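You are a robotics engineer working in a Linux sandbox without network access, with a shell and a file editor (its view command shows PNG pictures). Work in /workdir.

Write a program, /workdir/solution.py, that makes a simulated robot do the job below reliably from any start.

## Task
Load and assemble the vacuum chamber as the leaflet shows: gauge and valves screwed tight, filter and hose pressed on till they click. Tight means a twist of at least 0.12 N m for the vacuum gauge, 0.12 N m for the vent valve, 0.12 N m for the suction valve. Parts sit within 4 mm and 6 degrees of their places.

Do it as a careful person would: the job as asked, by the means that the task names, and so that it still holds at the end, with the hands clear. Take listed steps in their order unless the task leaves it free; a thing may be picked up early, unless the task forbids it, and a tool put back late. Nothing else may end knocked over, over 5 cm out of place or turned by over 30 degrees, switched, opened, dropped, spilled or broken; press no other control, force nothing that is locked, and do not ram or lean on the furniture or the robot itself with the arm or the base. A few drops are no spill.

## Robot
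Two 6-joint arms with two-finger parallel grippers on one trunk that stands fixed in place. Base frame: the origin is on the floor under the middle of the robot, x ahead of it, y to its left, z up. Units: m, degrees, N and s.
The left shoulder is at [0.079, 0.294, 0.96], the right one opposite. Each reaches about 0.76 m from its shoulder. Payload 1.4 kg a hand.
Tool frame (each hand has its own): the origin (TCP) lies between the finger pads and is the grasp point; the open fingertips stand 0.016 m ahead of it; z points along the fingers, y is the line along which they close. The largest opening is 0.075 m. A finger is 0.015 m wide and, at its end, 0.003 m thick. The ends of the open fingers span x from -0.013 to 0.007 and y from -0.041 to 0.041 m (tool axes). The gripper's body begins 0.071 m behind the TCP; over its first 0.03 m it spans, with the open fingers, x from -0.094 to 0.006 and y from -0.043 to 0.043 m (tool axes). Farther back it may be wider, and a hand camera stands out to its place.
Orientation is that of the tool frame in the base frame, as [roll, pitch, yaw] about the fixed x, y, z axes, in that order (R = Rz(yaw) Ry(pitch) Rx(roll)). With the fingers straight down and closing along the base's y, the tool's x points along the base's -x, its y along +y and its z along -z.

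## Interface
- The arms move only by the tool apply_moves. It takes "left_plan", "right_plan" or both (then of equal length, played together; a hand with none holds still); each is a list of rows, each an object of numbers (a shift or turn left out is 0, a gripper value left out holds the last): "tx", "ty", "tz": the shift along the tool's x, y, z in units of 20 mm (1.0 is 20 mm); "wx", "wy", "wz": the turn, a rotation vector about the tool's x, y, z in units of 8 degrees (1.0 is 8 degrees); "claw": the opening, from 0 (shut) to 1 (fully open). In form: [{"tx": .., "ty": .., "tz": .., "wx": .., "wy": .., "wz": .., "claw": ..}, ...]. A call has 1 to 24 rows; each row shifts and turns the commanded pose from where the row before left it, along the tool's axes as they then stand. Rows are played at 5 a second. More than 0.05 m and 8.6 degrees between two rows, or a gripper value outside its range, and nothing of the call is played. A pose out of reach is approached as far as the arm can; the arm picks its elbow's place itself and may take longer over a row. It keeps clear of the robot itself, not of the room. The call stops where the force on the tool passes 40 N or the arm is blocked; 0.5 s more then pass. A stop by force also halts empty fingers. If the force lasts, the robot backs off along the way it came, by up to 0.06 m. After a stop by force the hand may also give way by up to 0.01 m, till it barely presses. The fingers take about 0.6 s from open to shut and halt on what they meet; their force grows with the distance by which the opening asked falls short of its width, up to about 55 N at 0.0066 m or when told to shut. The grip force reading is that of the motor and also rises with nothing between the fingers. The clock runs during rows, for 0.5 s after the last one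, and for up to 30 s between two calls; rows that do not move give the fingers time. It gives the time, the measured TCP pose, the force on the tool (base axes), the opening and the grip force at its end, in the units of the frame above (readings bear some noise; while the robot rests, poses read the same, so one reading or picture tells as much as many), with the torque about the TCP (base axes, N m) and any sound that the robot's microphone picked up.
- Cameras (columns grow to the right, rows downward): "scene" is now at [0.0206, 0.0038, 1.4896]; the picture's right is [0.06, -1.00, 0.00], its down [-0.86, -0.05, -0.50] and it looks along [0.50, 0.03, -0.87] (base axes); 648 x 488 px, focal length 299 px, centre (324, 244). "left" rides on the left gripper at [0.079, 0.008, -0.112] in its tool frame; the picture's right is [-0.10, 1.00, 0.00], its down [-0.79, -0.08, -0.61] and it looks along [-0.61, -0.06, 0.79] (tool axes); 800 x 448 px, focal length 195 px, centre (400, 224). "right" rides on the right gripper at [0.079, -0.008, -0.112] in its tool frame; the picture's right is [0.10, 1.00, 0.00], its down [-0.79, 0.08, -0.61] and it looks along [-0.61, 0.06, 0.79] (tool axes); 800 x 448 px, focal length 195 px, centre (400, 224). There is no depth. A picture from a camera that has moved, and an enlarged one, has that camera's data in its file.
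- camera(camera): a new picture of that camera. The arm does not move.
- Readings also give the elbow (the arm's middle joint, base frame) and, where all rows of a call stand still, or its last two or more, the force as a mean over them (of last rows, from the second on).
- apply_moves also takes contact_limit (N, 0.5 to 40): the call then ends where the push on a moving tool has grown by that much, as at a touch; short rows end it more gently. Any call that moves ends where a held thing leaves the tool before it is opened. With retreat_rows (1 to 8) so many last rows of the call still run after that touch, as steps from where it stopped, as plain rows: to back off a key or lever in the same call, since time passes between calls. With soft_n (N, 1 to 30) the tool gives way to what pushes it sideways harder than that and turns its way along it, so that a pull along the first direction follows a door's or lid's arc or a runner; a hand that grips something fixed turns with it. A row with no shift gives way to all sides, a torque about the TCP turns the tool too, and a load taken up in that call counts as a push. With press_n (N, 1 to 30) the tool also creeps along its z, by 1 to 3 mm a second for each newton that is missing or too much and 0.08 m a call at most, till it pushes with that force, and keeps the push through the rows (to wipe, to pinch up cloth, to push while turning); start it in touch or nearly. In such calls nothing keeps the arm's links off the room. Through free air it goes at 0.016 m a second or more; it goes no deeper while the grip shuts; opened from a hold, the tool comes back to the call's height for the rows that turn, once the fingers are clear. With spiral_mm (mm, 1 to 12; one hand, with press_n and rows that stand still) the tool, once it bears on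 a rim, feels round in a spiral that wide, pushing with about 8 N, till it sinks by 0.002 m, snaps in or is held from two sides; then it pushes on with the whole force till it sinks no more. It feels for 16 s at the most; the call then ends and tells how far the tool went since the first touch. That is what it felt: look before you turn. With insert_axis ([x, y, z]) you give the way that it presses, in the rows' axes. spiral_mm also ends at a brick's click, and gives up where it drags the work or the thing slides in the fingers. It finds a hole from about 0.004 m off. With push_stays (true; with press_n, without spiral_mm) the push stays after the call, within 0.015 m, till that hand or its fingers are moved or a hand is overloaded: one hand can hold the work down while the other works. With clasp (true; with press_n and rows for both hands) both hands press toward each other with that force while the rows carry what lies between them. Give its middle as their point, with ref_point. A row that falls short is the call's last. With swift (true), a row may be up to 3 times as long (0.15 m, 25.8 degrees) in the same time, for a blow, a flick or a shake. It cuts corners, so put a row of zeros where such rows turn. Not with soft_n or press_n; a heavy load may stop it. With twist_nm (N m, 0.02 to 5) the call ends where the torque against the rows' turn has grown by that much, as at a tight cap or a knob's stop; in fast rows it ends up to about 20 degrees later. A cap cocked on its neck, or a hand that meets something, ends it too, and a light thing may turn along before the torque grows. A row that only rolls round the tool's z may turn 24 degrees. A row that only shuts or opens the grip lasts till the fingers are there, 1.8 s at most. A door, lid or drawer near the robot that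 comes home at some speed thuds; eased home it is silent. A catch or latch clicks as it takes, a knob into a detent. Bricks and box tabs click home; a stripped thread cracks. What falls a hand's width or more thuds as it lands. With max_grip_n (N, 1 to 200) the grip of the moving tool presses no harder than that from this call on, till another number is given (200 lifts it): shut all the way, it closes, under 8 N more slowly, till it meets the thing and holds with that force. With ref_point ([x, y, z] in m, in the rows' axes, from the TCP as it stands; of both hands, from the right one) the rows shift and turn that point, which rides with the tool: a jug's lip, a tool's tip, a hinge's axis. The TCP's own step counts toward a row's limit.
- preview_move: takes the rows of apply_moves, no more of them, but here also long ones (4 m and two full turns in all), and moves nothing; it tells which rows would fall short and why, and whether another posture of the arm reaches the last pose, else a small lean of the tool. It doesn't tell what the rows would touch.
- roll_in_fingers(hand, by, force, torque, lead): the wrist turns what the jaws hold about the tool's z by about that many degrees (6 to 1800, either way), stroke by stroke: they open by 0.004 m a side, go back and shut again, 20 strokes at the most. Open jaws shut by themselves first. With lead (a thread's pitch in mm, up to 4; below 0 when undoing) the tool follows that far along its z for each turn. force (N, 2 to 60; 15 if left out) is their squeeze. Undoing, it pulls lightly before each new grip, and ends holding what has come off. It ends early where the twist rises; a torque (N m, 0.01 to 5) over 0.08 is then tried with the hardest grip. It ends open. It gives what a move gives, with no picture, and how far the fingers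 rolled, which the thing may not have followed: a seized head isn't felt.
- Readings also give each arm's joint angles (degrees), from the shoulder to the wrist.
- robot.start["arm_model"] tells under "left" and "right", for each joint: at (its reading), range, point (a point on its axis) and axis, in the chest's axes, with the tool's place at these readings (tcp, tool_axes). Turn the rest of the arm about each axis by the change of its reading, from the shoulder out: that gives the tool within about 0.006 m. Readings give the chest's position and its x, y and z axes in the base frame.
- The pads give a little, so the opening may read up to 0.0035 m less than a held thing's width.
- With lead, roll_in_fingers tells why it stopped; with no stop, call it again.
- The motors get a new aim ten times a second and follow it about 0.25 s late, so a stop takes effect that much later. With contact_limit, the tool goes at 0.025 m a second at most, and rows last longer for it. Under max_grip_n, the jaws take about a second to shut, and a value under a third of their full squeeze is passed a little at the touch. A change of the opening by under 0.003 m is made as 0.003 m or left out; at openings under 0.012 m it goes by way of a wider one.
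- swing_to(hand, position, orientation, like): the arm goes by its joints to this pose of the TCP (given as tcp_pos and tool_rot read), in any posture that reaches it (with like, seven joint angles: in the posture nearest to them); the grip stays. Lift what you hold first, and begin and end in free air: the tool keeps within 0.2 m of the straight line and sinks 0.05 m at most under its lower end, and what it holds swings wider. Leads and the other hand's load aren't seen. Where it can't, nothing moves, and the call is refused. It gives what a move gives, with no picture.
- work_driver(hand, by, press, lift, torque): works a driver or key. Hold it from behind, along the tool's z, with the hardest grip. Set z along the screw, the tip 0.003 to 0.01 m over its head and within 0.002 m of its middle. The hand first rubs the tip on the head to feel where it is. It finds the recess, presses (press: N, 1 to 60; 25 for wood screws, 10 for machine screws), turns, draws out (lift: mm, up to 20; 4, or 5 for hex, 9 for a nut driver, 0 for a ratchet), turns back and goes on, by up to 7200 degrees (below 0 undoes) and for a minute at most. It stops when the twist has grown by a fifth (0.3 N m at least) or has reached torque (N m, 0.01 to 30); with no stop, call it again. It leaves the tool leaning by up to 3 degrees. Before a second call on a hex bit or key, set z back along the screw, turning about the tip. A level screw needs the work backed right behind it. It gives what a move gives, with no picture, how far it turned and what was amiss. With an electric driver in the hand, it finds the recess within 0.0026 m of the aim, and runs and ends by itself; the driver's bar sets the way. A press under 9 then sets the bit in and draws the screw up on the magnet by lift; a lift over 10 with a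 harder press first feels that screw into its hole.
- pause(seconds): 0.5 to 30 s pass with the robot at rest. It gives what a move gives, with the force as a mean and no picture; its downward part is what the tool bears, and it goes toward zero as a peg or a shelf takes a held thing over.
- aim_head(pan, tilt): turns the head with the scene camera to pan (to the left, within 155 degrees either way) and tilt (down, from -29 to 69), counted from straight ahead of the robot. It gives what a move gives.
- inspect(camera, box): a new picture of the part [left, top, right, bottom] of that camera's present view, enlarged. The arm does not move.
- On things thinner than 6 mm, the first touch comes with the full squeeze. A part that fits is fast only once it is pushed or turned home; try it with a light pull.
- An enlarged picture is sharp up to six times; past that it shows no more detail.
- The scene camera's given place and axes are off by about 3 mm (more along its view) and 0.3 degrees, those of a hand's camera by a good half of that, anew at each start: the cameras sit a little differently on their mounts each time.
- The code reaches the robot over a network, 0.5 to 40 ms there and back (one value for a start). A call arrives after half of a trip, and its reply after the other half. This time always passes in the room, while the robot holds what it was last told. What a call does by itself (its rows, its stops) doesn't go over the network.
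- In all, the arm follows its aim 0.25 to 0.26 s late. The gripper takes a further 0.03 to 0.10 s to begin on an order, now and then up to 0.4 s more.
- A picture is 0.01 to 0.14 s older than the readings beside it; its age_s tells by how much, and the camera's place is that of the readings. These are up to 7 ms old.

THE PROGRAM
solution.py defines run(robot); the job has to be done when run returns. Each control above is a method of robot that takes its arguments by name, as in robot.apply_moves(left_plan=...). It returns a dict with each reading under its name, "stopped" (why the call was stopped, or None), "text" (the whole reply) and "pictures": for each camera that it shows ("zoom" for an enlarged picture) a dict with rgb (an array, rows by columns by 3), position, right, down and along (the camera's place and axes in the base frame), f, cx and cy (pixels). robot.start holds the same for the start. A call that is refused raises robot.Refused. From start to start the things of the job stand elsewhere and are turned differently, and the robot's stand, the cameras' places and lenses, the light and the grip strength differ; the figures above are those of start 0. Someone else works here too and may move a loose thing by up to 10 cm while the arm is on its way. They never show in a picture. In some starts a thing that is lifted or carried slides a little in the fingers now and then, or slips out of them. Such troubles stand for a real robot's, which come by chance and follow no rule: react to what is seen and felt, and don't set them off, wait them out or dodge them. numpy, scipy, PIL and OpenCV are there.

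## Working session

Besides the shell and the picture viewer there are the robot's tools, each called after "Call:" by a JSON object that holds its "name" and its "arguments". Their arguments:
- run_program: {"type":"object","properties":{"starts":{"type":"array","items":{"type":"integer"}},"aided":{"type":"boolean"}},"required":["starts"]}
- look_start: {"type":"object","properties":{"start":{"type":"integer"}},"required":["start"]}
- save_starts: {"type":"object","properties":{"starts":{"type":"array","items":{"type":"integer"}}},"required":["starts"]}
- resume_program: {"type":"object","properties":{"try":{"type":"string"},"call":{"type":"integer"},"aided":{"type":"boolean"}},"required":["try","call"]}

Start 0 reads:
time_s: 0.0
left_tcp_pos: [0.3393, 0.2062, 0.9749]
left_tool_rot: [179.8, 0.7, -180.0]
left_wrist_force: [-0.3, -0.1, 0.0]
left_moment: [-0.02, 0.01, -0.02]
left_width: 0.075
left_grip_force: 0.0
left_joint angles: [16.4, 13.5, 0.0, 90.5, 75.4, 90.4, 16.4]
left_elbow: [0.138, 0.277, 1.217]
right_tcp_pos: [0.2914, -0.4136, 0.9721]
right_tool_rot: [-179.4, -0.5, 179.8]
right_wrist_force: [-0.4, -0.2, -0.3]
right_moment: [-0.01, -0.03, 0.0]
right_width: 0.075
right_grip_force: 0.0
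right_joint angles: [-22.0, 5.9, 0.0, 100.3, 74.0, 90.8, -21.8]
right_elbow: [0.103, -0.3179, 1.2231]
chest position: [0.0, -0.0001, 0.9601]
chest axes: [[1.0, -0.0002, 0.0], [0.0002, 1.0, 0.0], [0.0, 0.0, 1.0]]
head pan, tilt: [3.3, 60.0]
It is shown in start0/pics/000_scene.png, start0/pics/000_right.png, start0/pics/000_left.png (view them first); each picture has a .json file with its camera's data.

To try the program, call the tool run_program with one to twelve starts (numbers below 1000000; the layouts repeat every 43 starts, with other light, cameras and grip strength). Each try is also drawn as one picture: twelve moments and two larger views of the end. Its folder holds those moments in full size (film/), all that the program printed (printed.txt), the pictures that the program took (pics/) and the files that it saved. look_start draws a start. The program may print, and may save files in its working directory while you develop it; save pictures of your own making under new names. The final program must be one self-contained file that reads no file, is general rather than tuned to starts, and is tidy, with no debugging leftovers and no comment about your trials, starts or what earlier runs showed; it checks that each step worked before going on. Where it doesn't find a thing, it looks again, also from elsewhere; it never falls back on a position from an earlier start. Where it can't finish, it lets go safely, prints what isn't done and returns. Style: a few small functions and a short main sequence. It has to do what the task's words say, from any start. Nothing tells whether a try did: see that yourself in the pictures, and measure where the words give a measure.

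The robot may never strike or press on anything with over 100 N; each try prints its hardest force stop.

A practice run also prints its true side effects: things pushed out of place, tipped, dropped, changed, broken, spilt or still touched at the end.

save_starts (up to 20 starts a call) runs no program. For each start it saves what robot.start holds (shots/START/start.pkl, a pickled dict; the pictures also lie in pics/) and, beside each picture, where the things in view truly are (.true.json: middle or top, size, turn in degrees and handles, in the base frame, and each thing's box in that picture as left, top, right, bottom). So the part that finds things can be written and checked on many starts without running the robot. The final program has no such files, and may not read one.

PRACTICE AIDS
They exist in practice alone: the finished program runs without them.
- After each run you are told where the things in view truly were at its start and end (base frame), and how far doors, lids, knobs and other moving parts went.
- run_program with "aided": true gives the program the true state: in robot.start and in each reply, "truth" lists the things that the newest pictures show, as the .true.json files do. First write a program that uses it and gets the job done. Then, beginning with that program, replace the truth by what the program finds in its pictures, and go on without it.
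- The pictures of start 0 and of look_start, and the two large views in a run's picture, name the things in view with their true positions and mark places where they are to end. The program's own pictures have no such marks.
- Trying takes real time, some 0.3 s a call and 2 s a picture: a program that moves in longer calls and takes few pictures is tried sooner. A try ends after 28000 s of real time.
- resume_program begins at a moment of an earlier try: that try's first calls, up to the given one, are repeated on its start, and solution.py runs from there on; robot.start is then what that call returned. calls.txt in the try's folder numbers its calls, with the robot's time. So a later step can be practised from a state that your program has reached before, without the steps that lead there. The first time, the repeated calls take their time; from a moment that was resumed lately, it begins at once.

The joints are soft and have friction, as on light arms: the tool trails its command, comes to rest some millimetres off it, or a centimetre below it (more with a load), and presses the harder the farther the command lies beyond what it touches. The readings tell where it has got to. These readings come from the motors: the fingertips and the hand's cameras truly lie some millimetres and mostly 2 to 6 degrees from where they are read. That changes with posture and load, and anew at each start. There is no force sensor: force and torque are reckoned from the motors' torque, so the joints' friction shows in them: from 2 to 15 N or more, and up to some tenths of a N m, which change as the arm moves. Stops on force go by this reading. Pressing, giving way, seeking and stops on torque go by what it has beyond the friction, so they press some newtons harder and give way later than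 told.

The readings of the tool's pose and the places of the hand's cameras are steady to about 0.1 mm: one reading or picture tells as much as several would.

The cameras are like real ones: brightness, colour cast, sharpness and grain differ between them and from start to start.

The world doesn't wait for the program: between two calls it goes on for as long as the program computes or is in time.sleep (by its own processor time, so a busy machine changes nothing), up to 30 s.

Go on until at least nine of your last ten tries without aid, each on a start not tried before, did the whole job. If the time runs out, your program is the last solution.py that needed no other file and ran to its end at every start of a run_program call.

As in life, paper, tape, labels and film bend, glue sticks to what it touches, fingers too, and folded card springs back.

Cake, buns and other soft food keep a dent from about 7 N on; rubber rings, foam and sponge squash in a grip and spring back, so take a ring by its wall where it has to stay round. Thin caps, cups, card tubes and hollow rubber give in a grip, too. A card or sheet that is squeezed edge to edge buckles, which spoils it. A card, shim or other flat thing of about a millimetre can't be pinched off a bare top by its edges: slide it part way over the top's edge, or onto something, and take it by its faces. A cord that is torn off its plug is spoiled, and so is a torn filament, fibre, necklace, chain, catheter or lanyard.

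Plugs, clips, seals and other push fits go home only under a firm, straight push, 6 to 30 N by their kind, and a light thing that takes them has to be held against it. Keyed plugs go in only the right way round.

```bash
cd /workdir; ls -laR . | head -50; cat start0/pics/*.json; nproc; free -g; python3 -V; python3 -c "import cv2, scipy, numpy; print(cv2.__version__, scipy.__version__, numpy.__version__)"; pip list 2>/dev/null
```

```text
.:
total 16
drwxr-xr-x  4 agent agent 4096 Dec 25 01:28 .
drwxr-xr-x 22 root  root  4096 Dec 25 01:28 ..
drwxr-xr-x  2 agent agent 4096 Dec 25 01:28 pics
drwxr-xr-x  3 agent agent 4096 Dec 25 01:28 start0

./pics:
total 8
drwxr-xr-x 2 agent agent 4096 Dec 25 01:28 .
drwxr-xr-x 4 agent agent 4096 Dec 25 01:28 ..

./start0:
total 12
drwxr-xr-x 3 agent agent 4096 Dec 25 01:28 .
drwxr-xr-x 4 agent agent 4096 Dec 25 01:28 ..
drwxr-xr-x 2 agent agent 4096 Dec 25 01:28 pics

./start0/pics:
total 1272
drwxr-xr-x 2 agent agent   4096 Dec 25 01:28 .
drwxr-xr-x 3 agent agent   4096 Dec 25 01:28 ..
-rw-r--r-- 1 agent agent    196 Jan  1  1970 000_left.json
-rw-r--r-- 1 agent agent 419658 Jan  1  1970 000_left.png
-rw-r--r-- 1 agent agent    199 Jan  1  1970 000_right.json
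-rw-r--r-- 1 agent agent 454786 Jan  1  1970 000_right.png
-rw-r--r-- 1 agent agent    197 Jan  1  1970 000_scene.json
-rw-r--r-- 1 agent agent 398720 Jan  1  1970 000_scene.png
{"position": [0.2589, 0.2126, 1.087], "right": [0.097, 0.9953, 0.004], "down": [0.7804, -0.0786, 0.6204], "along": [0.6177, -0.0571, -0.7843], "f": 195.4, "cx": 400.0, "cy": 224.0, "age_s": 0.042}{"position": [0.2134, -0.4195, 1.0856], "right": [-0.0952, 0.9954, -0.0109], "down": [0.7928, 0.0825, 0.6038], "along": [0.602, 0.0489, -0.7971], "f": 195.4, "cx": 400.0, "cy": 224.0, "age_s": 0.038}{"position": [0.0206, 0.0038, 1.4896], "right": [0.057, -0.9984, 0.0], "down": [-0.8642, -0.0494, -0.5007], "along": [0.4999, 0.0285, -0.8656], "f": 298.7, "cx": 324.0, "cy": 244.0, "age_s": 0.034}2
               total        used        free      shared  buff/cache   available
Mem:               3           0           3           0           0           3
Swap:              0           0           0
Python 3.13.15
4.12.0 1.16.1 2.3.5
```

View /workdir/start0/pics/000_scene.png

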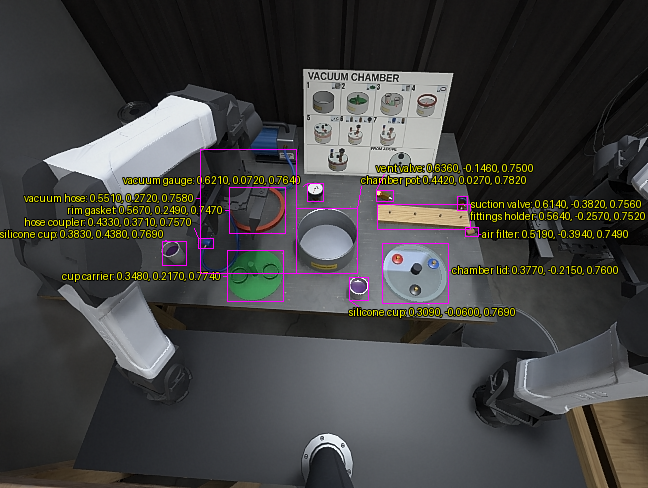

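View /workdir/start0/pics/000_right.png

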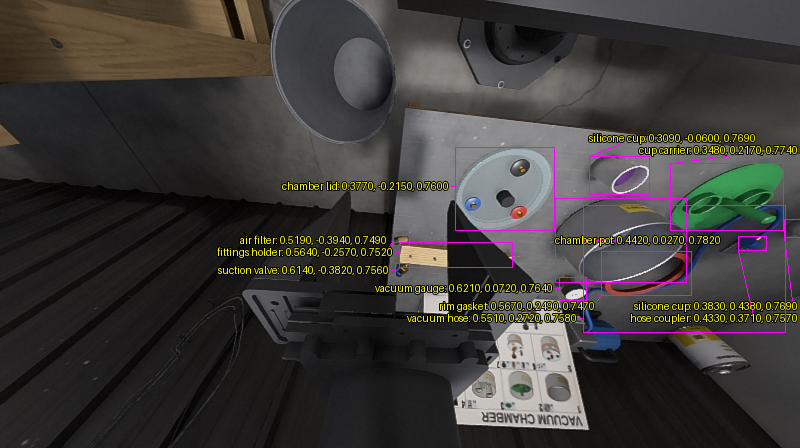

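View /workdir/start0/pics/000_left.png

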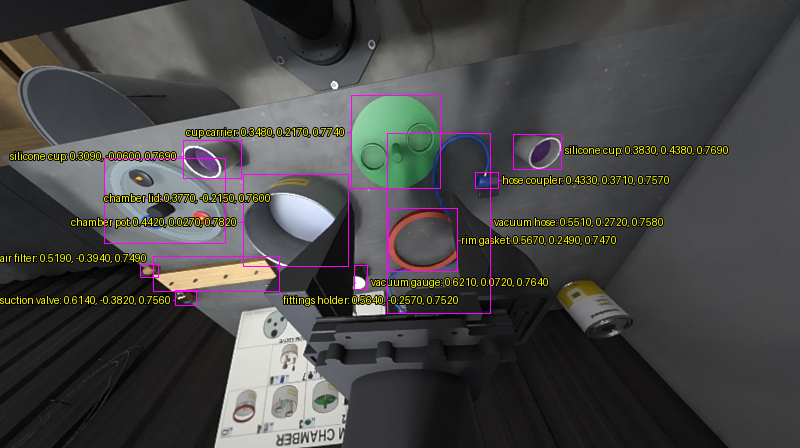

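```bash
cd /workdir; cat > solution.py <<'EOF'
import numpy as np, pickle
from PIL import Image
def run(robot):
    s = robot.start
    print({k:(v if k not in('pictures',) else list(v)) for k,v in s.items()})
    print([m for m in dir(robot) if not m.startswith('_')])
    r = robot.inspect(camera='scene', box=[295,60,460,185])
    print(r['text'])
    print({k:(v.shape if hasattr(v,'shape') else v) for k,v in r['pictures']['zoom'].items()})
    for b in ([300,65,380,125],[370,65,450,125],[300,115,380,180],[365,115,450,180],[370,180,480,250],[375,235,460,310],[290,175,375,305],[150,220,290,310]):
        r = robot.inspect(camera='scene', box=b)
EOF
```

```text
(no output)
```

Call:
{"name": "run_program", "arguments": {"starts": [0], "aided": true}}

```text
start 0: the program ran to its end; ended at 0 s after 9 calls; force stops 0; side effects: none; picture: runs/001_start0/film.png
truly, at the start (base frame, m): chamber pot middle [0.442, 0.027, 0.782], turned -92.0 degrees; cup carrier middle [0.348, 0.217, 0.774], turned 102.0 degrees; silicone cup middle [0.383, 0.438, 0.769], turned 147.0 degrees; silicone cup middle [0.309, -0.06, 0.769], turned 124.0 degrees; rim gasket middle [0.567, 0.249, 0.747], turned -91.0 degrees; chamber lid middle [0.377, -0.215, 0.76], turned 85.0 degrees; vacuum gauge middle [0.621, 0.072, 0.764], turned -149.0 degrees; vent valve middle [0.636, -0.146, 0.75], turned -26.0 degrees; suction valve middle [0.614, -0.382, 0.756], turned -19.0 degrees; air filter middle [0.519, -0.394, 0.749], turned 116.0 degrees; hose coupler middle [0.433, 0.371, 0.757], turned 164.0 degrees; vacuum hose middle [0.551, 0.272, 0.758]; fittings holder middle [0.564, -0.257, 0.752], turned -92.0 degrees
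truly, at the end (base frame, m): chamber pot middle [0.442, 0.027, 0.782], turned -92.0 degrees; cup carrier middle [0.348, 0.217, 0.774], turned 102.0 degrees; silicone cup middle [0.383, 0.438, 0.769], turned 147.0 degrees; silicone cup middle [0.309, -0.06, 0.769], turned 124.0 degrees; rim gasket middle [0.567, 0.249, 0.747], turned -91.0 degrees; chamber lid middle [0.377, -0.215, 0.76], turned 85.0 degrees; vacuum gauge middle [0.621, 0.072, 0.764], turned -149.0 degrees; vent valve middle [0.636, -0.146, 0.75], turned -26.0 degrees; suction valve middle [0.614, -0.382, 0.756], turned -19.0 degrees; air filter middle [0.519, -0.394, 0.749], turned 116.0 degrees; hose coupler middle [0.433, 0.371, 0.757], turned 164.0 degrees; vacuum hose middle [0.551, 0.272, 0.758]; fittings holder middle [0.564, -0.257, 0.752], turned -92.0 degrees
, 'foot_top_z': [0.733, 0.767]}, {'name': 'suction valve', 'centre': [0.614, -0.382, 0.756], 'size': [0.024, 0.026, 0.054], 'yaw': -19.0, 'tilt': 79, 'foot_top_z': [0.739, 0.773]}, {'name': 'air filter', 'centre': [0.519, -0.394, 0.749], 'size': [0.018, 0.018, 0.034], 'yaw': 116.0, 'tilt': 92, 'foot_top_z': [0.739, 0.758]}, {'name': 'hose coupler', 'centre': [0.433, 0.371, 0.757], 'size': [0.022, 0.022, 0.033], 'yaw': 164.0, 'tilt': 90, 'foot_top_z': [0.745, 0.769]}, {'name': 'vacuum hose', 'centre': [0.551, 0.272, 0.758], 'corners': [[0.754, 0.178, 0.815], [0.38, 0.371, 0.749], [0.353, 0.308, 0.746], [0.684, 0.144, 0.788]], 'top_z': 0.815}, {'name': 'fittings holder', 'centre': [0.564, -0.257, 0.752], 'size': [0.27, 0.06, 0.024], 'yaw': -92.0, 'tilt': 0, 'foot_top_z': [0.74, 0.764]}], 'pictures': ['scene', 'right', 'left'], 'arm_model': {'left': {'at': [16.38, 13.47, 0.0, 90.49, 75.45, 90.38, 16.38], 'range': [[-148.0, 173.0], [-88.0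, 118.0], [0.0, 0.0], [2.0, 175.0], [-88.0, 88.0], [2.0, 178.0], [-118.0, 118.0]], 'point': [[0.06, 0.3, -0.0409], [0.0792, 0.2943, 0.0], [0.0792, 0.2943, 0.0], [0.1382, 0.277, 0.2567], [0.3802, 0.2059, 0.2559], [0.4188, 0.1945, 0.1823], [0.3814, 0.2058, 0.1466]], 'axis': [[0.0, 0.0, -1.0], [0.282, 0.9594, 0.0], [0.0, 0.0, 0.0], [0.282, 0.9594, 0.0], [0.282, 0.9594, 0.0], [0.9594, -0.282, 0.0104], [-0.0119, -0.0034, 0.9999]], 'slides': [False, False, False, False, False, False, False], 'tcp': [0.3389, 0.2062, 0.0151], 'tool_axes': [[-0.9999, 0.0, -0.0119], [-0.0001, 1.0, 0.0034], [0.0119, 0.0034, -0.9999]]}, 'right': {'at': [-21.96, 5.86, 0.0, 100.34, 74.01, 90.77, -21.81], 'range': [[-148.0, 173.0], [-88.0, 118.0], [0.0, 0.0], [2.0, 175.0], [-88.0, 88.0], [2.0, 178.0], [-118.0, 118.0]], 'point': [[0.06, -0.3, -0.0409], [0.0786, -0.3075, 0.0], [0.0786, -0.3075, 0.0], [0.1035, -0.3175, 0.2626], [0.3373, -0.4118, 0.2519], [0.3736, -0.4265, 0.1778], [0.3367, -0.4121, 0.1426]], 'axis': [[0.0, 0.0, 1.0], [0.374, 0.9274, 0.0], [0.0, 0.0, 0.0], [0.374, 0.9274, 0.0], [0.374, 0.9274, 0.0], [-0.9274, 0.374, 0.0036], [-0.0084, -0.0112, -0.9999]], 'slides': [False, False, False, False, False, False, False], 'tcp': [0.2916, -0.4134, 0.012], 'tool_axes': [[-1.0, 0.0027, 0.0084], [0.0026, 0.9999, -0.0112], [-0.0084, -0.0112, -0.9999]]}}}
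['Refused', 'start']
3.90 times; it has an f, cx and cy of its own
{'position': (3,), 'right': (3,), 'down': (3,), 'along': (3,), 'f': 1166.3, 'cx': 115.1, 'cy': 718.3, 'age_s': 0.041, 'rgb': (488, 648, 3)}
```

Call:
{"name": "save_starts", "arguments": {"starts": [0,1,2,3,4,5,6,7,8,9,10,11,12,13,14,15,16,17,18,19]}}

```text
shots/0: start.pkl, pics/000_scene.true.json, pics/000_right.true.json, pics/000_left.true.json
shots/1: start.pkl, pics/000_scene.true.json, pics/000_right.true.json, pics/000_left.true.json
shots/2: start.pkl, pics/000_scene.true.json, pics/000_right.true.json, pics/000_left.true.json
shots/3: start.pkl, pics/000_scene.true.json, pics/000_right.true.json, pics/000_left.true.json
shots/4: start.pkl, pics/000_scene.true.json, pics/000_right.true.json, pics/000_left.true.json
shots/5: start.pkl, pics/000_scene.true.json, pics/000_right.true.json, pics/000_left.true.json
shots/6: start.pkl, pics/000_scene.true.json, pics/000_right.true.json, pics/000_left.true.json
shots/7: start.pkl, pics/000_scene.true.json, pics/000_right.true.json, pics/000_left.true.json
shots/8: start.pkl, pics/000_scene.true.json, pics/000_right.true.json, pics/000_left.true.json
shots/9: start.pkl, pics/000_scene.true.json, pics/000_right.true.json, pics/000_left.true.json
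shots/10: start.pkl, pics/000_scene.true.json, pics/000_right.true.json, pics/000_left.true.json
shots/11: start.pkl, pics/000_scene.true.json, pics/000_right.true.json, pics/000_left.true.json
shots/12: start.pkl, pics/000_scene.true.json, pics/000_right.true.json, pics/000_left.true.json
shots/13: start.pkl, pics/000_scene.true.json, pics/000_right.true.json, pics/000_left.true.json
shots/14: start.pkl, pics/000_scene.true.json, pics/000_right.true.json, pics/000_left.true.json
shots/15: start.pkl, pics/000_scene.true.json, pics/000_right.true.json, pics/000_left.true.json
shots/16: start.pkl, pics/000_scene.true.json, pics/000_right.true.json, pics/000_left.true.json
shots/17: start.pkl, pics/000_scene.true.json, pics/000_right.true.json, pics/000_left.true.json
shots/18: start.pkl, pics/000_scene.true.json, pics/000_right.true.json, pics/000_left.true.json
shots/19: start.pkl, pics/000_scene.true.json, pics/000_right.true.json, pics/000_left.true.json
```

```bash
cd /workdir; ls -R runs/001_start0; cat runs/001_start0/printed.txt | head -c 6000; cat runs/001_start0/calls.txt; cat shots/0/pics/000_scene.true.json
```

```text
runs/001_start0:
calls.txt
film
film.png
pics
printed.txt
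solution.py

runs/001_start0/film:
00_0s.png
01_0s.png
02_0s.png
03_0s.png
04_0s.png
05_0s.png
06_0s.png
07_0s.png
08_0s.png
09_0s.png
10_0s.png
11_0s.png

runs/001_start0/pics:
000_left.json
000_left.png
000_right.json
000_right.png
000_scene.json
000_scene.png
001_zoom.json
001_zoom.png
002_zoom.json
002_zoom.png
003_zoom.json
003_zoom.png
004_zoom.json
004_zoom.png
005_zoom.json
005_zoom.png
006_zoom.json
006_zoom.png
007_zoom.json
007_zoom.png
008_zoom.json
008_zoom.png
009_zoom.json
009_zoom.png
{'stopped': None, 'text': 'time_s: 0.0\nleft_tcp_pos: [0.3393, 0.2062, 0.9749]\nleft_tool_rot: [179.8, 0.7, -180.0]\nleft_wrist_force: [-0.3, -0.1, 0.0]\nleft_moment: [-0.02, 0.01, -0.02]\nleft_width: 0.075\nleft_grip_force: 0.0\nleft_joint angles: [16.4, 13.5, 0.0, 90.5, 75.4, 90.4, 16.4]\nleft_elbow: [0.138, 0.277, 1.217]\nright_tcp_pos: [0.2914, -0.4136, 0.9721]\nright_tool_rot: [-179.4, -0.5, 179.8]\nright_wrist_force: [-0.4, -0.2, -0.3]\nright_moment: [-0.01, -0.03, 0.0]\nright_width: 0.075\nright_grip_force: 0.0\nright_joint angles: [-22.0, 5.9, 0.0, 100.3, 74.0, 90.8, -21.8]\nright_elbow: [0.103, -0.3179, 1.2231]\nchest position: [0.0, -0.0001, 0.9601]\nchest axes: [[1.0, -0.0002, 0.0], [0.0002, 1.0, 0.0], [0.0, 0.0, 1.0]]\nhead pan, tilt: [3.3, 60.0]', 'time_s': 0.0, 'left_tcp_pos': [0.3393, 0.2062, 0.9749], 'left_tool_rot': [179.8, 0.7, -180.0], 'left_wrist_force': [-0.3, -0.1, 0.0], 'left_moment': [-0.02, 0.01, -0.02], 'left_width': 0.075, 'left_grip_force': 0.0, 'left_joint angles': [16.4, 13.5, 0.0, 90.5, 75.4, 90.4, 16.4], 'left_elbow': [0.138, 0.277, 1.217], 'right_tcp_pos': [0.2914, -0.4136, 0.9721], 'right_tool_rot': [-179.4, -0.5, 179.8], 'right_wrist_force': [-0.4, -0.2, -0.3], 'right_moment': [-0.01, -0.03, 0.0], 'right_width': 0.075, 'right_grip_force': 0.0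, 'right_joint angles': [-22.0, 5.9, 0.0, 100.3, 74.0, 90.8, -21.8], 'right_elbow': [0.103, -0.3179, 1.2231], 'chest position': [0.0, -0.0001, 0.9601], 'chest axes': [[1.0, -0.0002, 0.0], [0.0002, 1.0, 0.0], [0.0, 0.0, 1.0]], 'head pan, tilt': [3.3, 60.0], 'truth': [{'name': 'chamber pot', 'centre': [0.442, 0.027, 0.782], 'size': [0.16, 0.16, 0.085], 'yaw': -92.0, 'tilt': 0, 'foot_top_z': [0.74, 0.825]}, {'name': 'cup carrier', 'centre': [0.348, 0.217, 0.774], 'size': [0.15, 0.15, 0.068], 'yaw': 102.0, 'tilt': 0, 'foot_top_z': [0.74, 0.808]}, {'name': 'silicone cup', 'centre': [0.383, 0.438, 0.769], 'size': [0.043, 0.043, 0.058], 'yaw': 147.0, 'tilt': 0, 'foot_top_z': [0.74, 0.798]}, {'name': 'silicone cup', 'centre': [0.309, -0.06, 0.769], 'size': [0.043, 0.043, 0.058], 'yaw': 124.0, 'tilt': 0, 'foot_top_z': [0.74, 0.798]}, {'name': 'rim gasket', 'centre': [0.567, 0.249, 0.747], 'size': [0.173, 0.173, 0.015], 'yaw': -91.0, 'tilt': 0, 'foot_top_z': [0.74, 0.755]}, {'name': 'chamber lid', 'centre': [0.377, -0.215, 0.76], 'size': [0.172, 0.172, 0.041], 'yaw': 85.0, 'tilt': 0, 'foot_top_z': [0.74, 0.781]}, {'name': 'vacuum gauge', 'centre': [0.621, 0.072, 0.764], 'size': [0.048, 0.048, 0.048], 'yaw': -149.0, 'tilt': 0, 'foot_top_z': [0.74, 0.788]}, {'name': 'vent valve', 'centre': [0.636, -0.146, 0.75], 'size': [0.024, 0.026, 0.054], 'yaw': -26.0, 'tilt': 91, 'foot_top_z': [0.733, 0.767]}, {'name': 'suction valve', 'centre': [0.614, -0.382, 0.756], 'size': [0.024, 0.026, 0.054], 'yaw': -19.0, 'tilt': 79, 'foot_top_z': [0.739, 0.773]}, {'name': 'air filter', 'centre': [0.519, -0.394, 0.749], 'size': [0.018, 0.018, 0.034], 'yaw': 116.0, 'tilt': 92, 'foot_top_z': [0.739, 0.758]}, {'name': 'hose coupler', 'centre': [0.433, 0.371, 0.757], 'size': [0.022, 0.022, 0.033], 'yaw': 164.0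, 'tilt': 90, 'foot_top_z': [0.745, 0.769]}, {'name': 'vacuum hose', 'centre': [0.551, 0.272, 0.758], 'corners': [[0.754, 0.178, 0.815], [0.38, 0.371, 0.749], [0.353, 0.308, 0.746], [0.684, 0.144, 0.788]], 'top_z': 0.815}, {'name': 'fittings holder', 'centre': [0.564, -0.257, 0.752], 'size': [0.27, 0.06, 0.024], 'yaw': -92.0, 'tilt': 0, 'foot_top_z': [0.74, 0.764]}], 'pictures': ['scene', 'right', 'left'], 'arm_model': {'left': {'at': [16.38, 13.47, 0.0, 90.49, 75.45, 90.38, 16.38], 'range': [[-148.0, 173.0], [-88.0, 118.0], [0.0, 0.0], [2.0, 175.0], [-88.0, 88.0], [2.0, 178.0], [-118.0, 118.0]], 'point': [[0.06, 0.3, -0.0409], [0.0792, 0.2943, 0.0], [0.0792, 0.2943, 0.0], [0.1382, 0.277, 0.2567], [0.3802, 0.2059, 0.2559], [0.4188, 0.1945, 0.1823], [0.3814, 0.2058, 0.1466]], 'axis': [[0.0, 0.0, -1.0], [0.282, 0.9594, 0.0], [0.0, 0.0, 0.0], [0.282, 0.9594, 0.0], [0.282, 0.9594, 0.0], [0.9594, -0.282, 0.0104], [-0.0119, -0.0034, 0.9999]], 'slides': [False, False, False, False, False, False, False], 'tcp': [0.3389, 0.2062, 0.0151], 'tool_axes': [[-0.9999, 0.0, -0.0119], [-0.0001, 1.0, 0.0034], [0.0119, 0.0034, -0.9999]]}, 'right': {'at': [-21.96, 5.86, 0.0, 100.34, 74.01, 90.77, -21.81], 'range': [[-148.0, 173.0], [-88.0, 118.0], [0.0, 0.0], [2.0, 175.0], [-88.0, 88.0], [2.0, 178.0], [-118.0, 118.0]], 'point': [[0.06, -0.3, -0.0409], [0.0786, -0.3075, 0.0], [0.0786, -0.3075, 0.0], [0.1035, -0.3175, 0.2626], [0.3373, -0.4118, 0.2519], [0.3736, -0.4265, 0.1778], [0.3367, -0.4121, 0.1426]], 'axis': [[0.0, 0.0, 1.0], [0.374, 0.9274, 0.0], [0.0, 0.0, 0.0], [0.374, 0.9274, 0.0], [0.374, 0.9274, 0.0], [-0.9274, 0.374, 0.0036], [-0.0084, -0.0112, -0.9999]], 'slides': [False, False, False, False, False, False, False], 'tcp': [0.2916, -0.4134, 0.012], 'tool_axes': [[-1.0, 0.0027, 0.0084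], [0.0026, 0.9999, -0.0112], [-0.0084, -0.0112, -0.9999]]}}}
['Refused', 'start']
3.90 times; it has an f, cx and cy of its own
{'position': (3,), 'right': (3,), 'down': (3,), 'along': (3,), 'f': 1166.3, 'cx': 115.1, 'cy': 718.3, 'age_s': 0.041, 'rgb': (488, 648, 3)}
1 0.0 s inspect
2 0.1 s inspect
3 0.1 s inspect
4 0.1 s inspect
5 0.1 s inspect
6 0.2 s inspect
7 0.2 s inspect
8 0.2 s inspect
9 0.3 s inspect
{"time_s": 0.0, "things": [{"name": "chamber pot", "centre": [0.442, 0.027, 0.782], "size": [0.16, 0.16, 0.085], "yaw": -92.0, "tilt": 0, "foot_top_z": [0.74, 0.825], "box": [296, 208, 357, 273]}, {"name": "cup carrier", "centre": [0.348, 0.217, 0.774], "size": [0.15, 0.15, 0.068], "yaw": 102.0, "tilt": 0, "foot_top_z": [0.74, 0.808], "box": [227, 250, 283, 301]}, {"name": "silicone cup", "centre": [0.383, 0.438, 0.769], "size": [0.043, 0.043, 0.058], "yaw": 147.0, "tilt": 0, "foot_top_z": [0.74, 0.798], "box": [162, 241, 186, 265]}, {"name": "silicone cup", "centre": [0.309, -0.06, 0.769], "size": [0.043, 0.043, 0.058], "yaw": 124.0, "tilt": 0, "foot_top_z": [0.74, 0.798], "box": [349, 277, 368, 300]}, {"name": "rim gasket", "centre": [0.567, 0.249, 0.747], "size": [0.173, 0.173, 0.015], "yaw": -91.0, "tilt": 0, "foot_top_z": [0.74, 0.755], "box": [229, 187, 285, 233]}, {"name": "chamber lid", "centre": [0.377, -0.215, 0.76], "size": [0.172, 0.172, 0.041], "yaw": 85.0, "tilt": 0, "foot_top_z": [0.74, 0.781], "box": [382, 243, 448, 303]}, {"name": "vacuum gauge", "centre": [0.621, 0.072, 0.764], "size": [0.048, 0.048, 0.048], "yaw": -149.0, "tilt": 0, "foot_top_z": [0.74, 0.788], "box": [307, 183, 323, 201]}, {"name": "vent valve", "centre": [0.636, -0.146, 0.75], "size": [0.024, 0.026, 0.054], "yaw": -26.0, "tilt": 91, "foot_top_z": [0.733, 0.767], "box": [376, 190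, 393, 201]}, {"name": "suction valve", "centre": [0.614, -0.382, 0.756], "size": [0.024, 0.026, 0.054], "yaw": -19.0, "tilt": 79, "foot_top_z": [0.739, 0.773], "box": [457, 196, 467, 210]}, {"name": "air filter", "centre": [0.519, -0.394, 0.749], "size": [0.018, 0.018, 0.034], "yaw": 116.0, "tilt": 92, "foot_top_z": [0.739, 0.758], "box": [465, 227, 478, 236]}, {"name": "hose coupler", "centre": [0.433, 0.371, 0.757], "size": [0.022, 0.022, 0.033], "yaw": 164.0, "tilt": 90, "foot_top_z": [0.745, 0.769], "box": [198, 238, 213, 248]}, {"name": "vacuum hose", "centre": [0.551, 0.272, 0.758], "corners": [[0.754, 0.178, 0.815], [0.38, 0.371, 0.749], [0.353, 0.308, 0.746], [0.684, 0.144, 0.788]], "top_z": 0.815, "box": [200, 149, 296, 273]}, {"name": "fittings holder", "centre": [0.564, -0.257, 0.752], "size": [0.27, 0.06, 0.024], "yaw": -92.0, "tilt": 0, "foot_top_z": [0.74, 0.764], "box": [377, 204, 470, 229]}]}
```

View /workdir/runs/001_start0/pics/001_zoom.png

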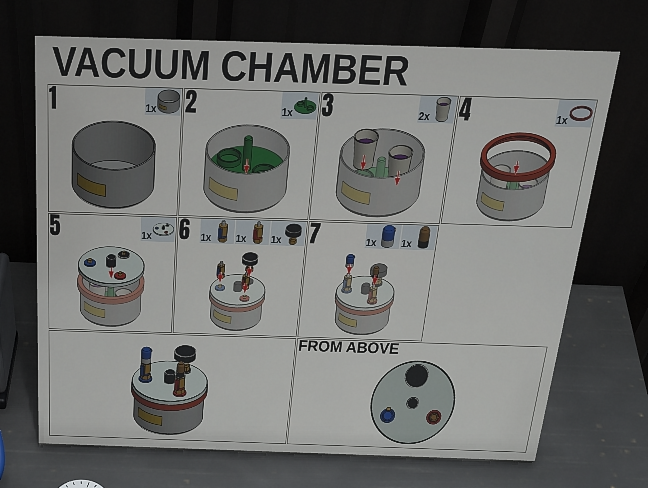

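View /workdir/runs/001_start0/film.png

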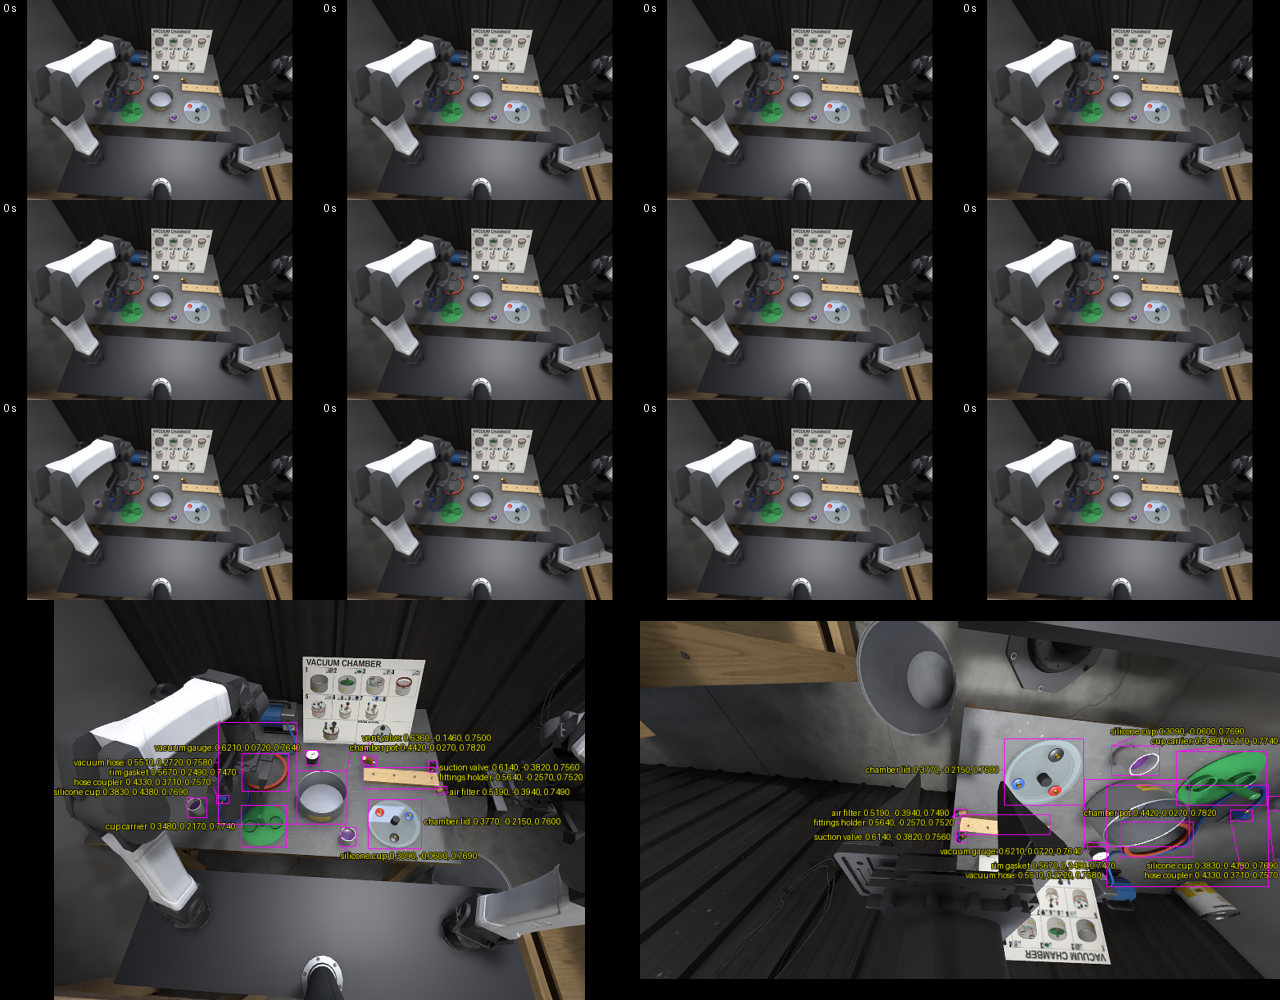

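```bash
cd /workdir; mkdir -p v; cat > mont.py <<'EOF'
import sys, cv2, numpy as np
def mont(files, out, cols=2, scale=1.0):
    ims=[cv2.imread(f) if isinstance(f,str) else f for f in files]
    ims=[cv2.resize(i,None,fx=scale,fy=scale,interpolation=cv2.INTER_CUBIC if scale>1 else cv2.INTER_AREA) if scale!=1 else i for i in ims]
    h=max(i.shape[0] for i in ims); w=max(i.shape[1] for i in ims)
    rows=(len(ims)+cols-1)//cols
    M=np.zeros((rows*h,cols*w,3),np.uint8)
    for k,i in enumerate(ims):
        M[(k//cols)*h:(k//cols)*h+i.shape[0],(k%cols)*w:(k%cols)*w+i.shape[1]]=i
    cv2.imwrite(out,M)
if __name__=='__main__':
    mont(sys.argv[4:],sys.argv[1],int(sys.argv[2]),float(sys.argv[3]))
EOF
python3 mont.py v/a.png 2 1.3 runs/001_start0/pics/00[2-5]_zoom.png; python3 mont.py v/b.png 2 1.2 runs/001_start0/pics/00[6-9]_zoom.png
```

```text
(no output)
```

View /workdir/v/a.png

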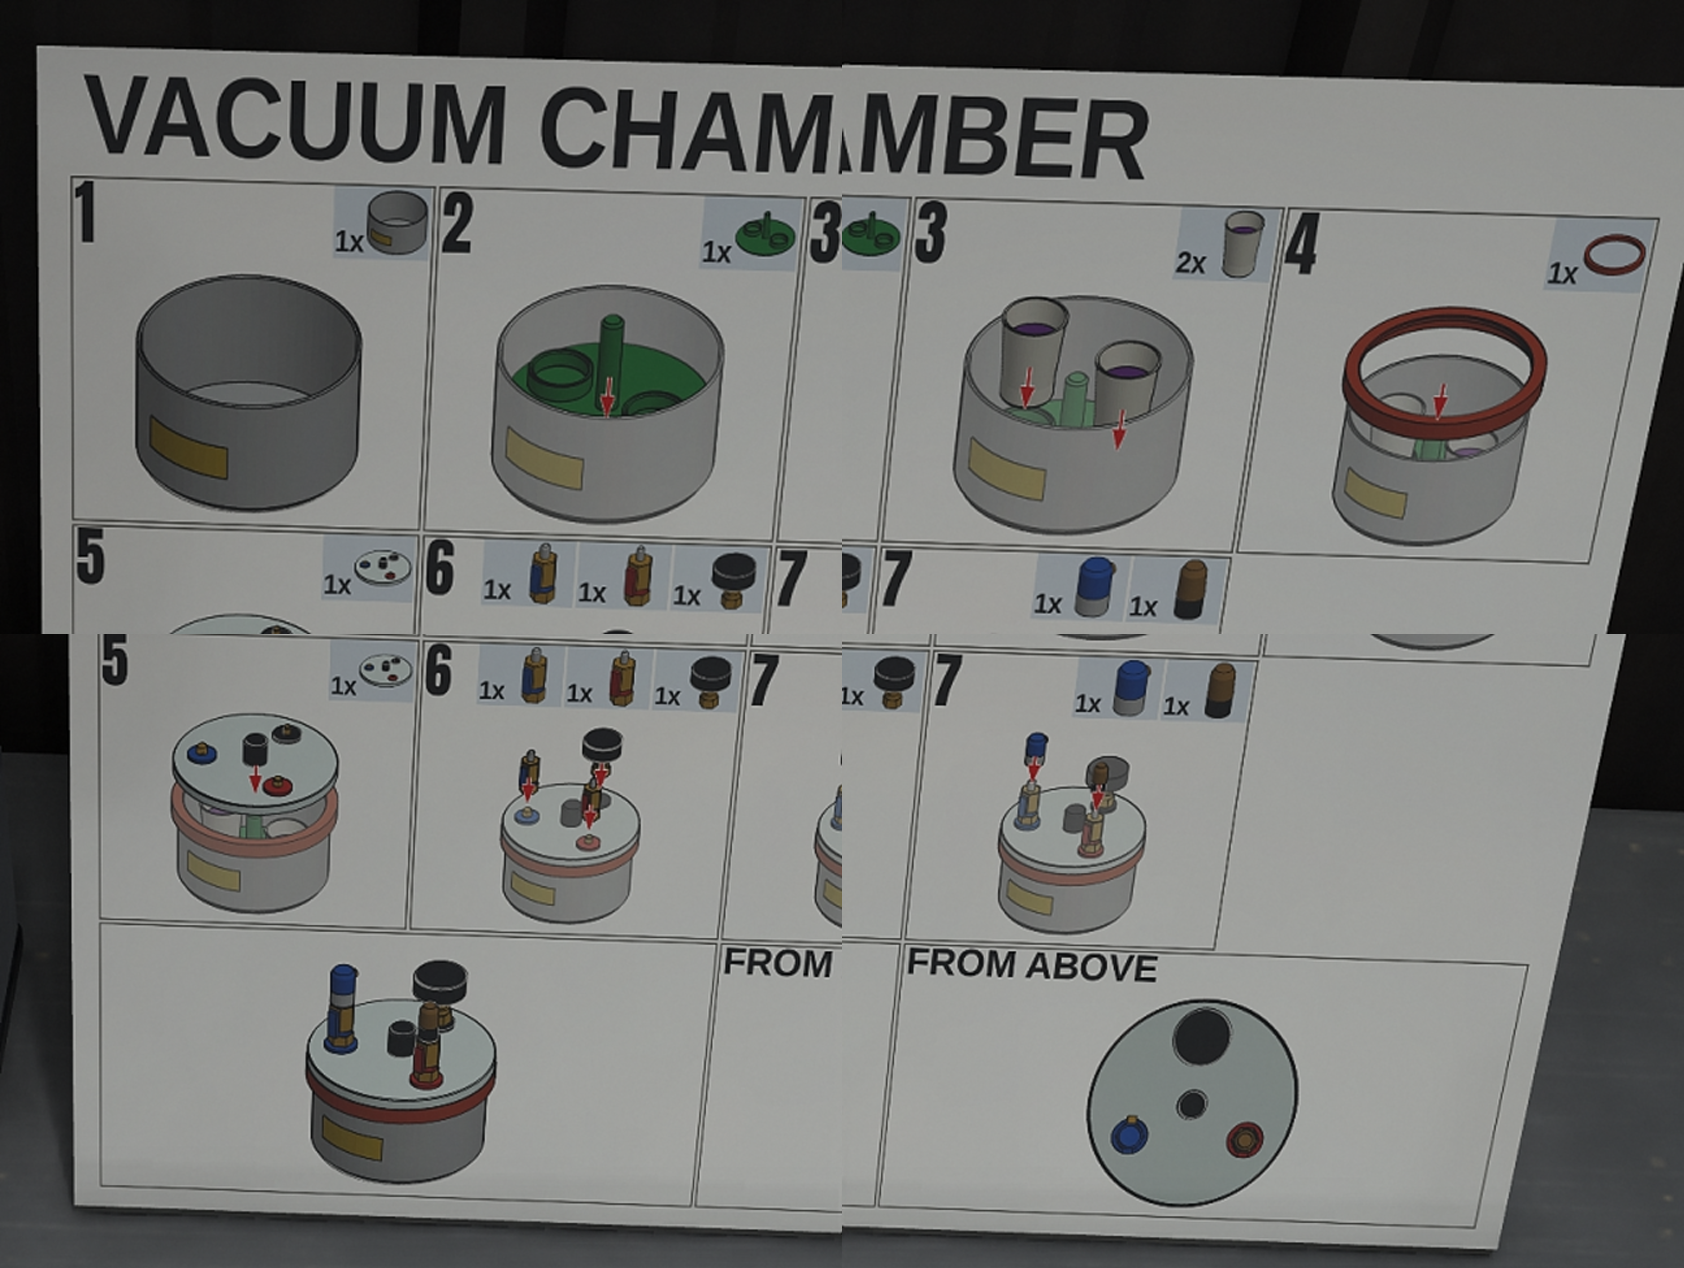

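View /workdir/v/b.png

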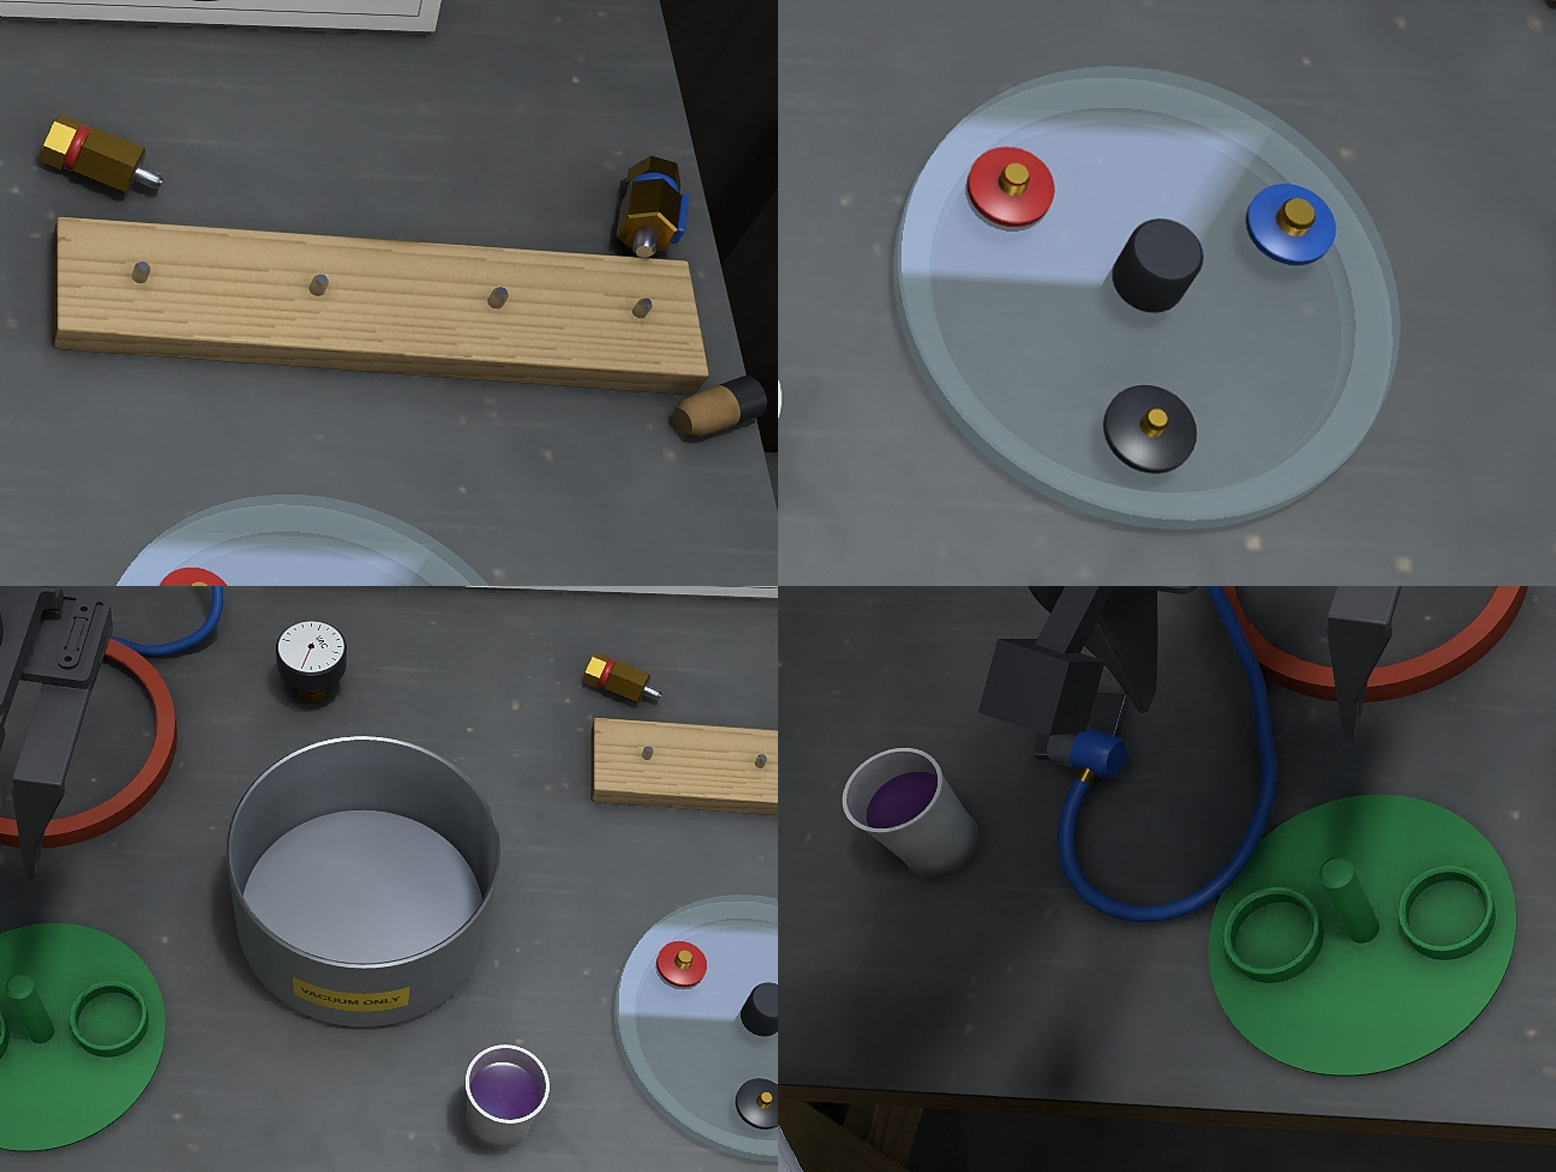

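```bash
cd /workdir; cat > t1.py <<'EOF'
import json,glob,pickle,cv2
from mont import mont
ims=[]
for s in range(20):
    im=cv2.imread(f'shots/{s}/pics/000_scene.png')[40:340,110:540].copy()
    cv2.putText(im,str(s),(5,20),0,0.7,(0,255,255),2)
    ims.append(im)
mont(ims[:12],'v/a.png',3,1.3)
mont(ims[12:],'v/b.png',3,1.3)
for s in range(20):
    T={}
    for c in ('scene','left','right'):
        for t in json.load(open(f'shots/{s}/pics/000_{c}.true.json'))['things']:
            T[(t['name'],tuple(t['centre']))]=t
    print(s,' | '.join(f"{t['name'].split()[0][:4]+t['name'].split()[1][:3]} {t['centre'][0]:.2f},{t['centre'][1]:.2f},{t['centre'][2]:.3f} y{t.get('yaw',0):.0f} t{t.get('tilt','')}" for t in T.values()))
EOF
python3 t1.py
```

```text
0 champot 0.44,0.03,0.782 y-92 t0 | cupcar 0.35,0.22,0.774 y102 t0 | silicup 0.38,0.44,0.769 y147 t0 | silicup 0.31,-0.06,0.769 y124 t0 | rimgas 0.57,0.25,0.747 y-91 t0 | chamlid 0.38,-0.21,0.760 y85 t0 | vacugau 0.62,0.07,0.764 y-149 t0 | ventval 0.64,-0.15,0.750 y-26 t91 | suctval 0.61,-0.38,0.756 y-19 t79 | airfil 0.52,-0.39,0.749 y116 t92 | hosecou 0.43,0.37,0.757 y164 t90 | vacuhos 0.55,0.27,0.758 y0 t | fitthol 0.56,-0.26,0.752 y-92 t0
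1 champot 0.49,0.02,0.782 y-91 t0 | cupcar 0.33,0.24,0.774 y-110 t0 | silicup 0.31,0.07,0.769 y-153 t0 | silicup 0.32,-0.04,0.769 y91 t0 | rimgas 0.56,0.27,0.747 y-75 t0 | chamlid 0.43,-0.19,0.760 y-95 t0 | vacugau 0.52,-0.33,0.760 y-149 t73 | ventval 0.62,-0.34,0.756 y18 t123 | suctval 0.64,-0.19,0.755 y2 t116 | airfil 0.45,-0.35,0.749 y134 t92 | hosecou 0.37,0.40,0.751 y114 t90 | fitthol 0.58,-0.22,0.752 y-94 t0 | vacuhos 0.61,0.34,0.753 y0 tTraceback (most recent call last):
  File "/workdir/t1.py", line 15, in <module>
    print(s,' | '.join(f"{t['name'].split()[0][:4]+t['name'].split()[1][:3]} {t['centre'][0]:.2f},{t['centre'][1]:.2f},{t['centre'][2]:.3f} y{t.get('yaw',0):.0f} t{t.get('tilt','')}" for t in T.values()))
            ~~~~~~~~~~^^^^^^^^^^^^^^^^^^^^^^^^^^^^^^^^^^^^^^^^^^^^^^^^^^^^^^^^^^^^^^^^^^^^^^^^^^^^^^^^^^^^^^^^^^^^^^^^^^^^^^^^^^^^^^^^^^^^^^^^^^^^^^^^^^^^^^^^^^^^^^^^^^^^^^^^^^^^^^^^^^^^^^^^^^^^^^^^^^^^^
  File "/workdir/t1.py", line 15, in <genexpr>
    print(s,' | '.join(f"{t['name'].split()[0][:4]+t['name'].split()[1][:3]} {t['centre'][0]:.2f},{t['centre'][1]:.2f},{t['centre'][2]:.3f} y{t.get('yaw',0):.0f} t{t.get('tilt','')}" for t in T.values()))
                                                   ~~~~~~~~~~~~~~~~~^^^
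IndexError: list index out of range
```

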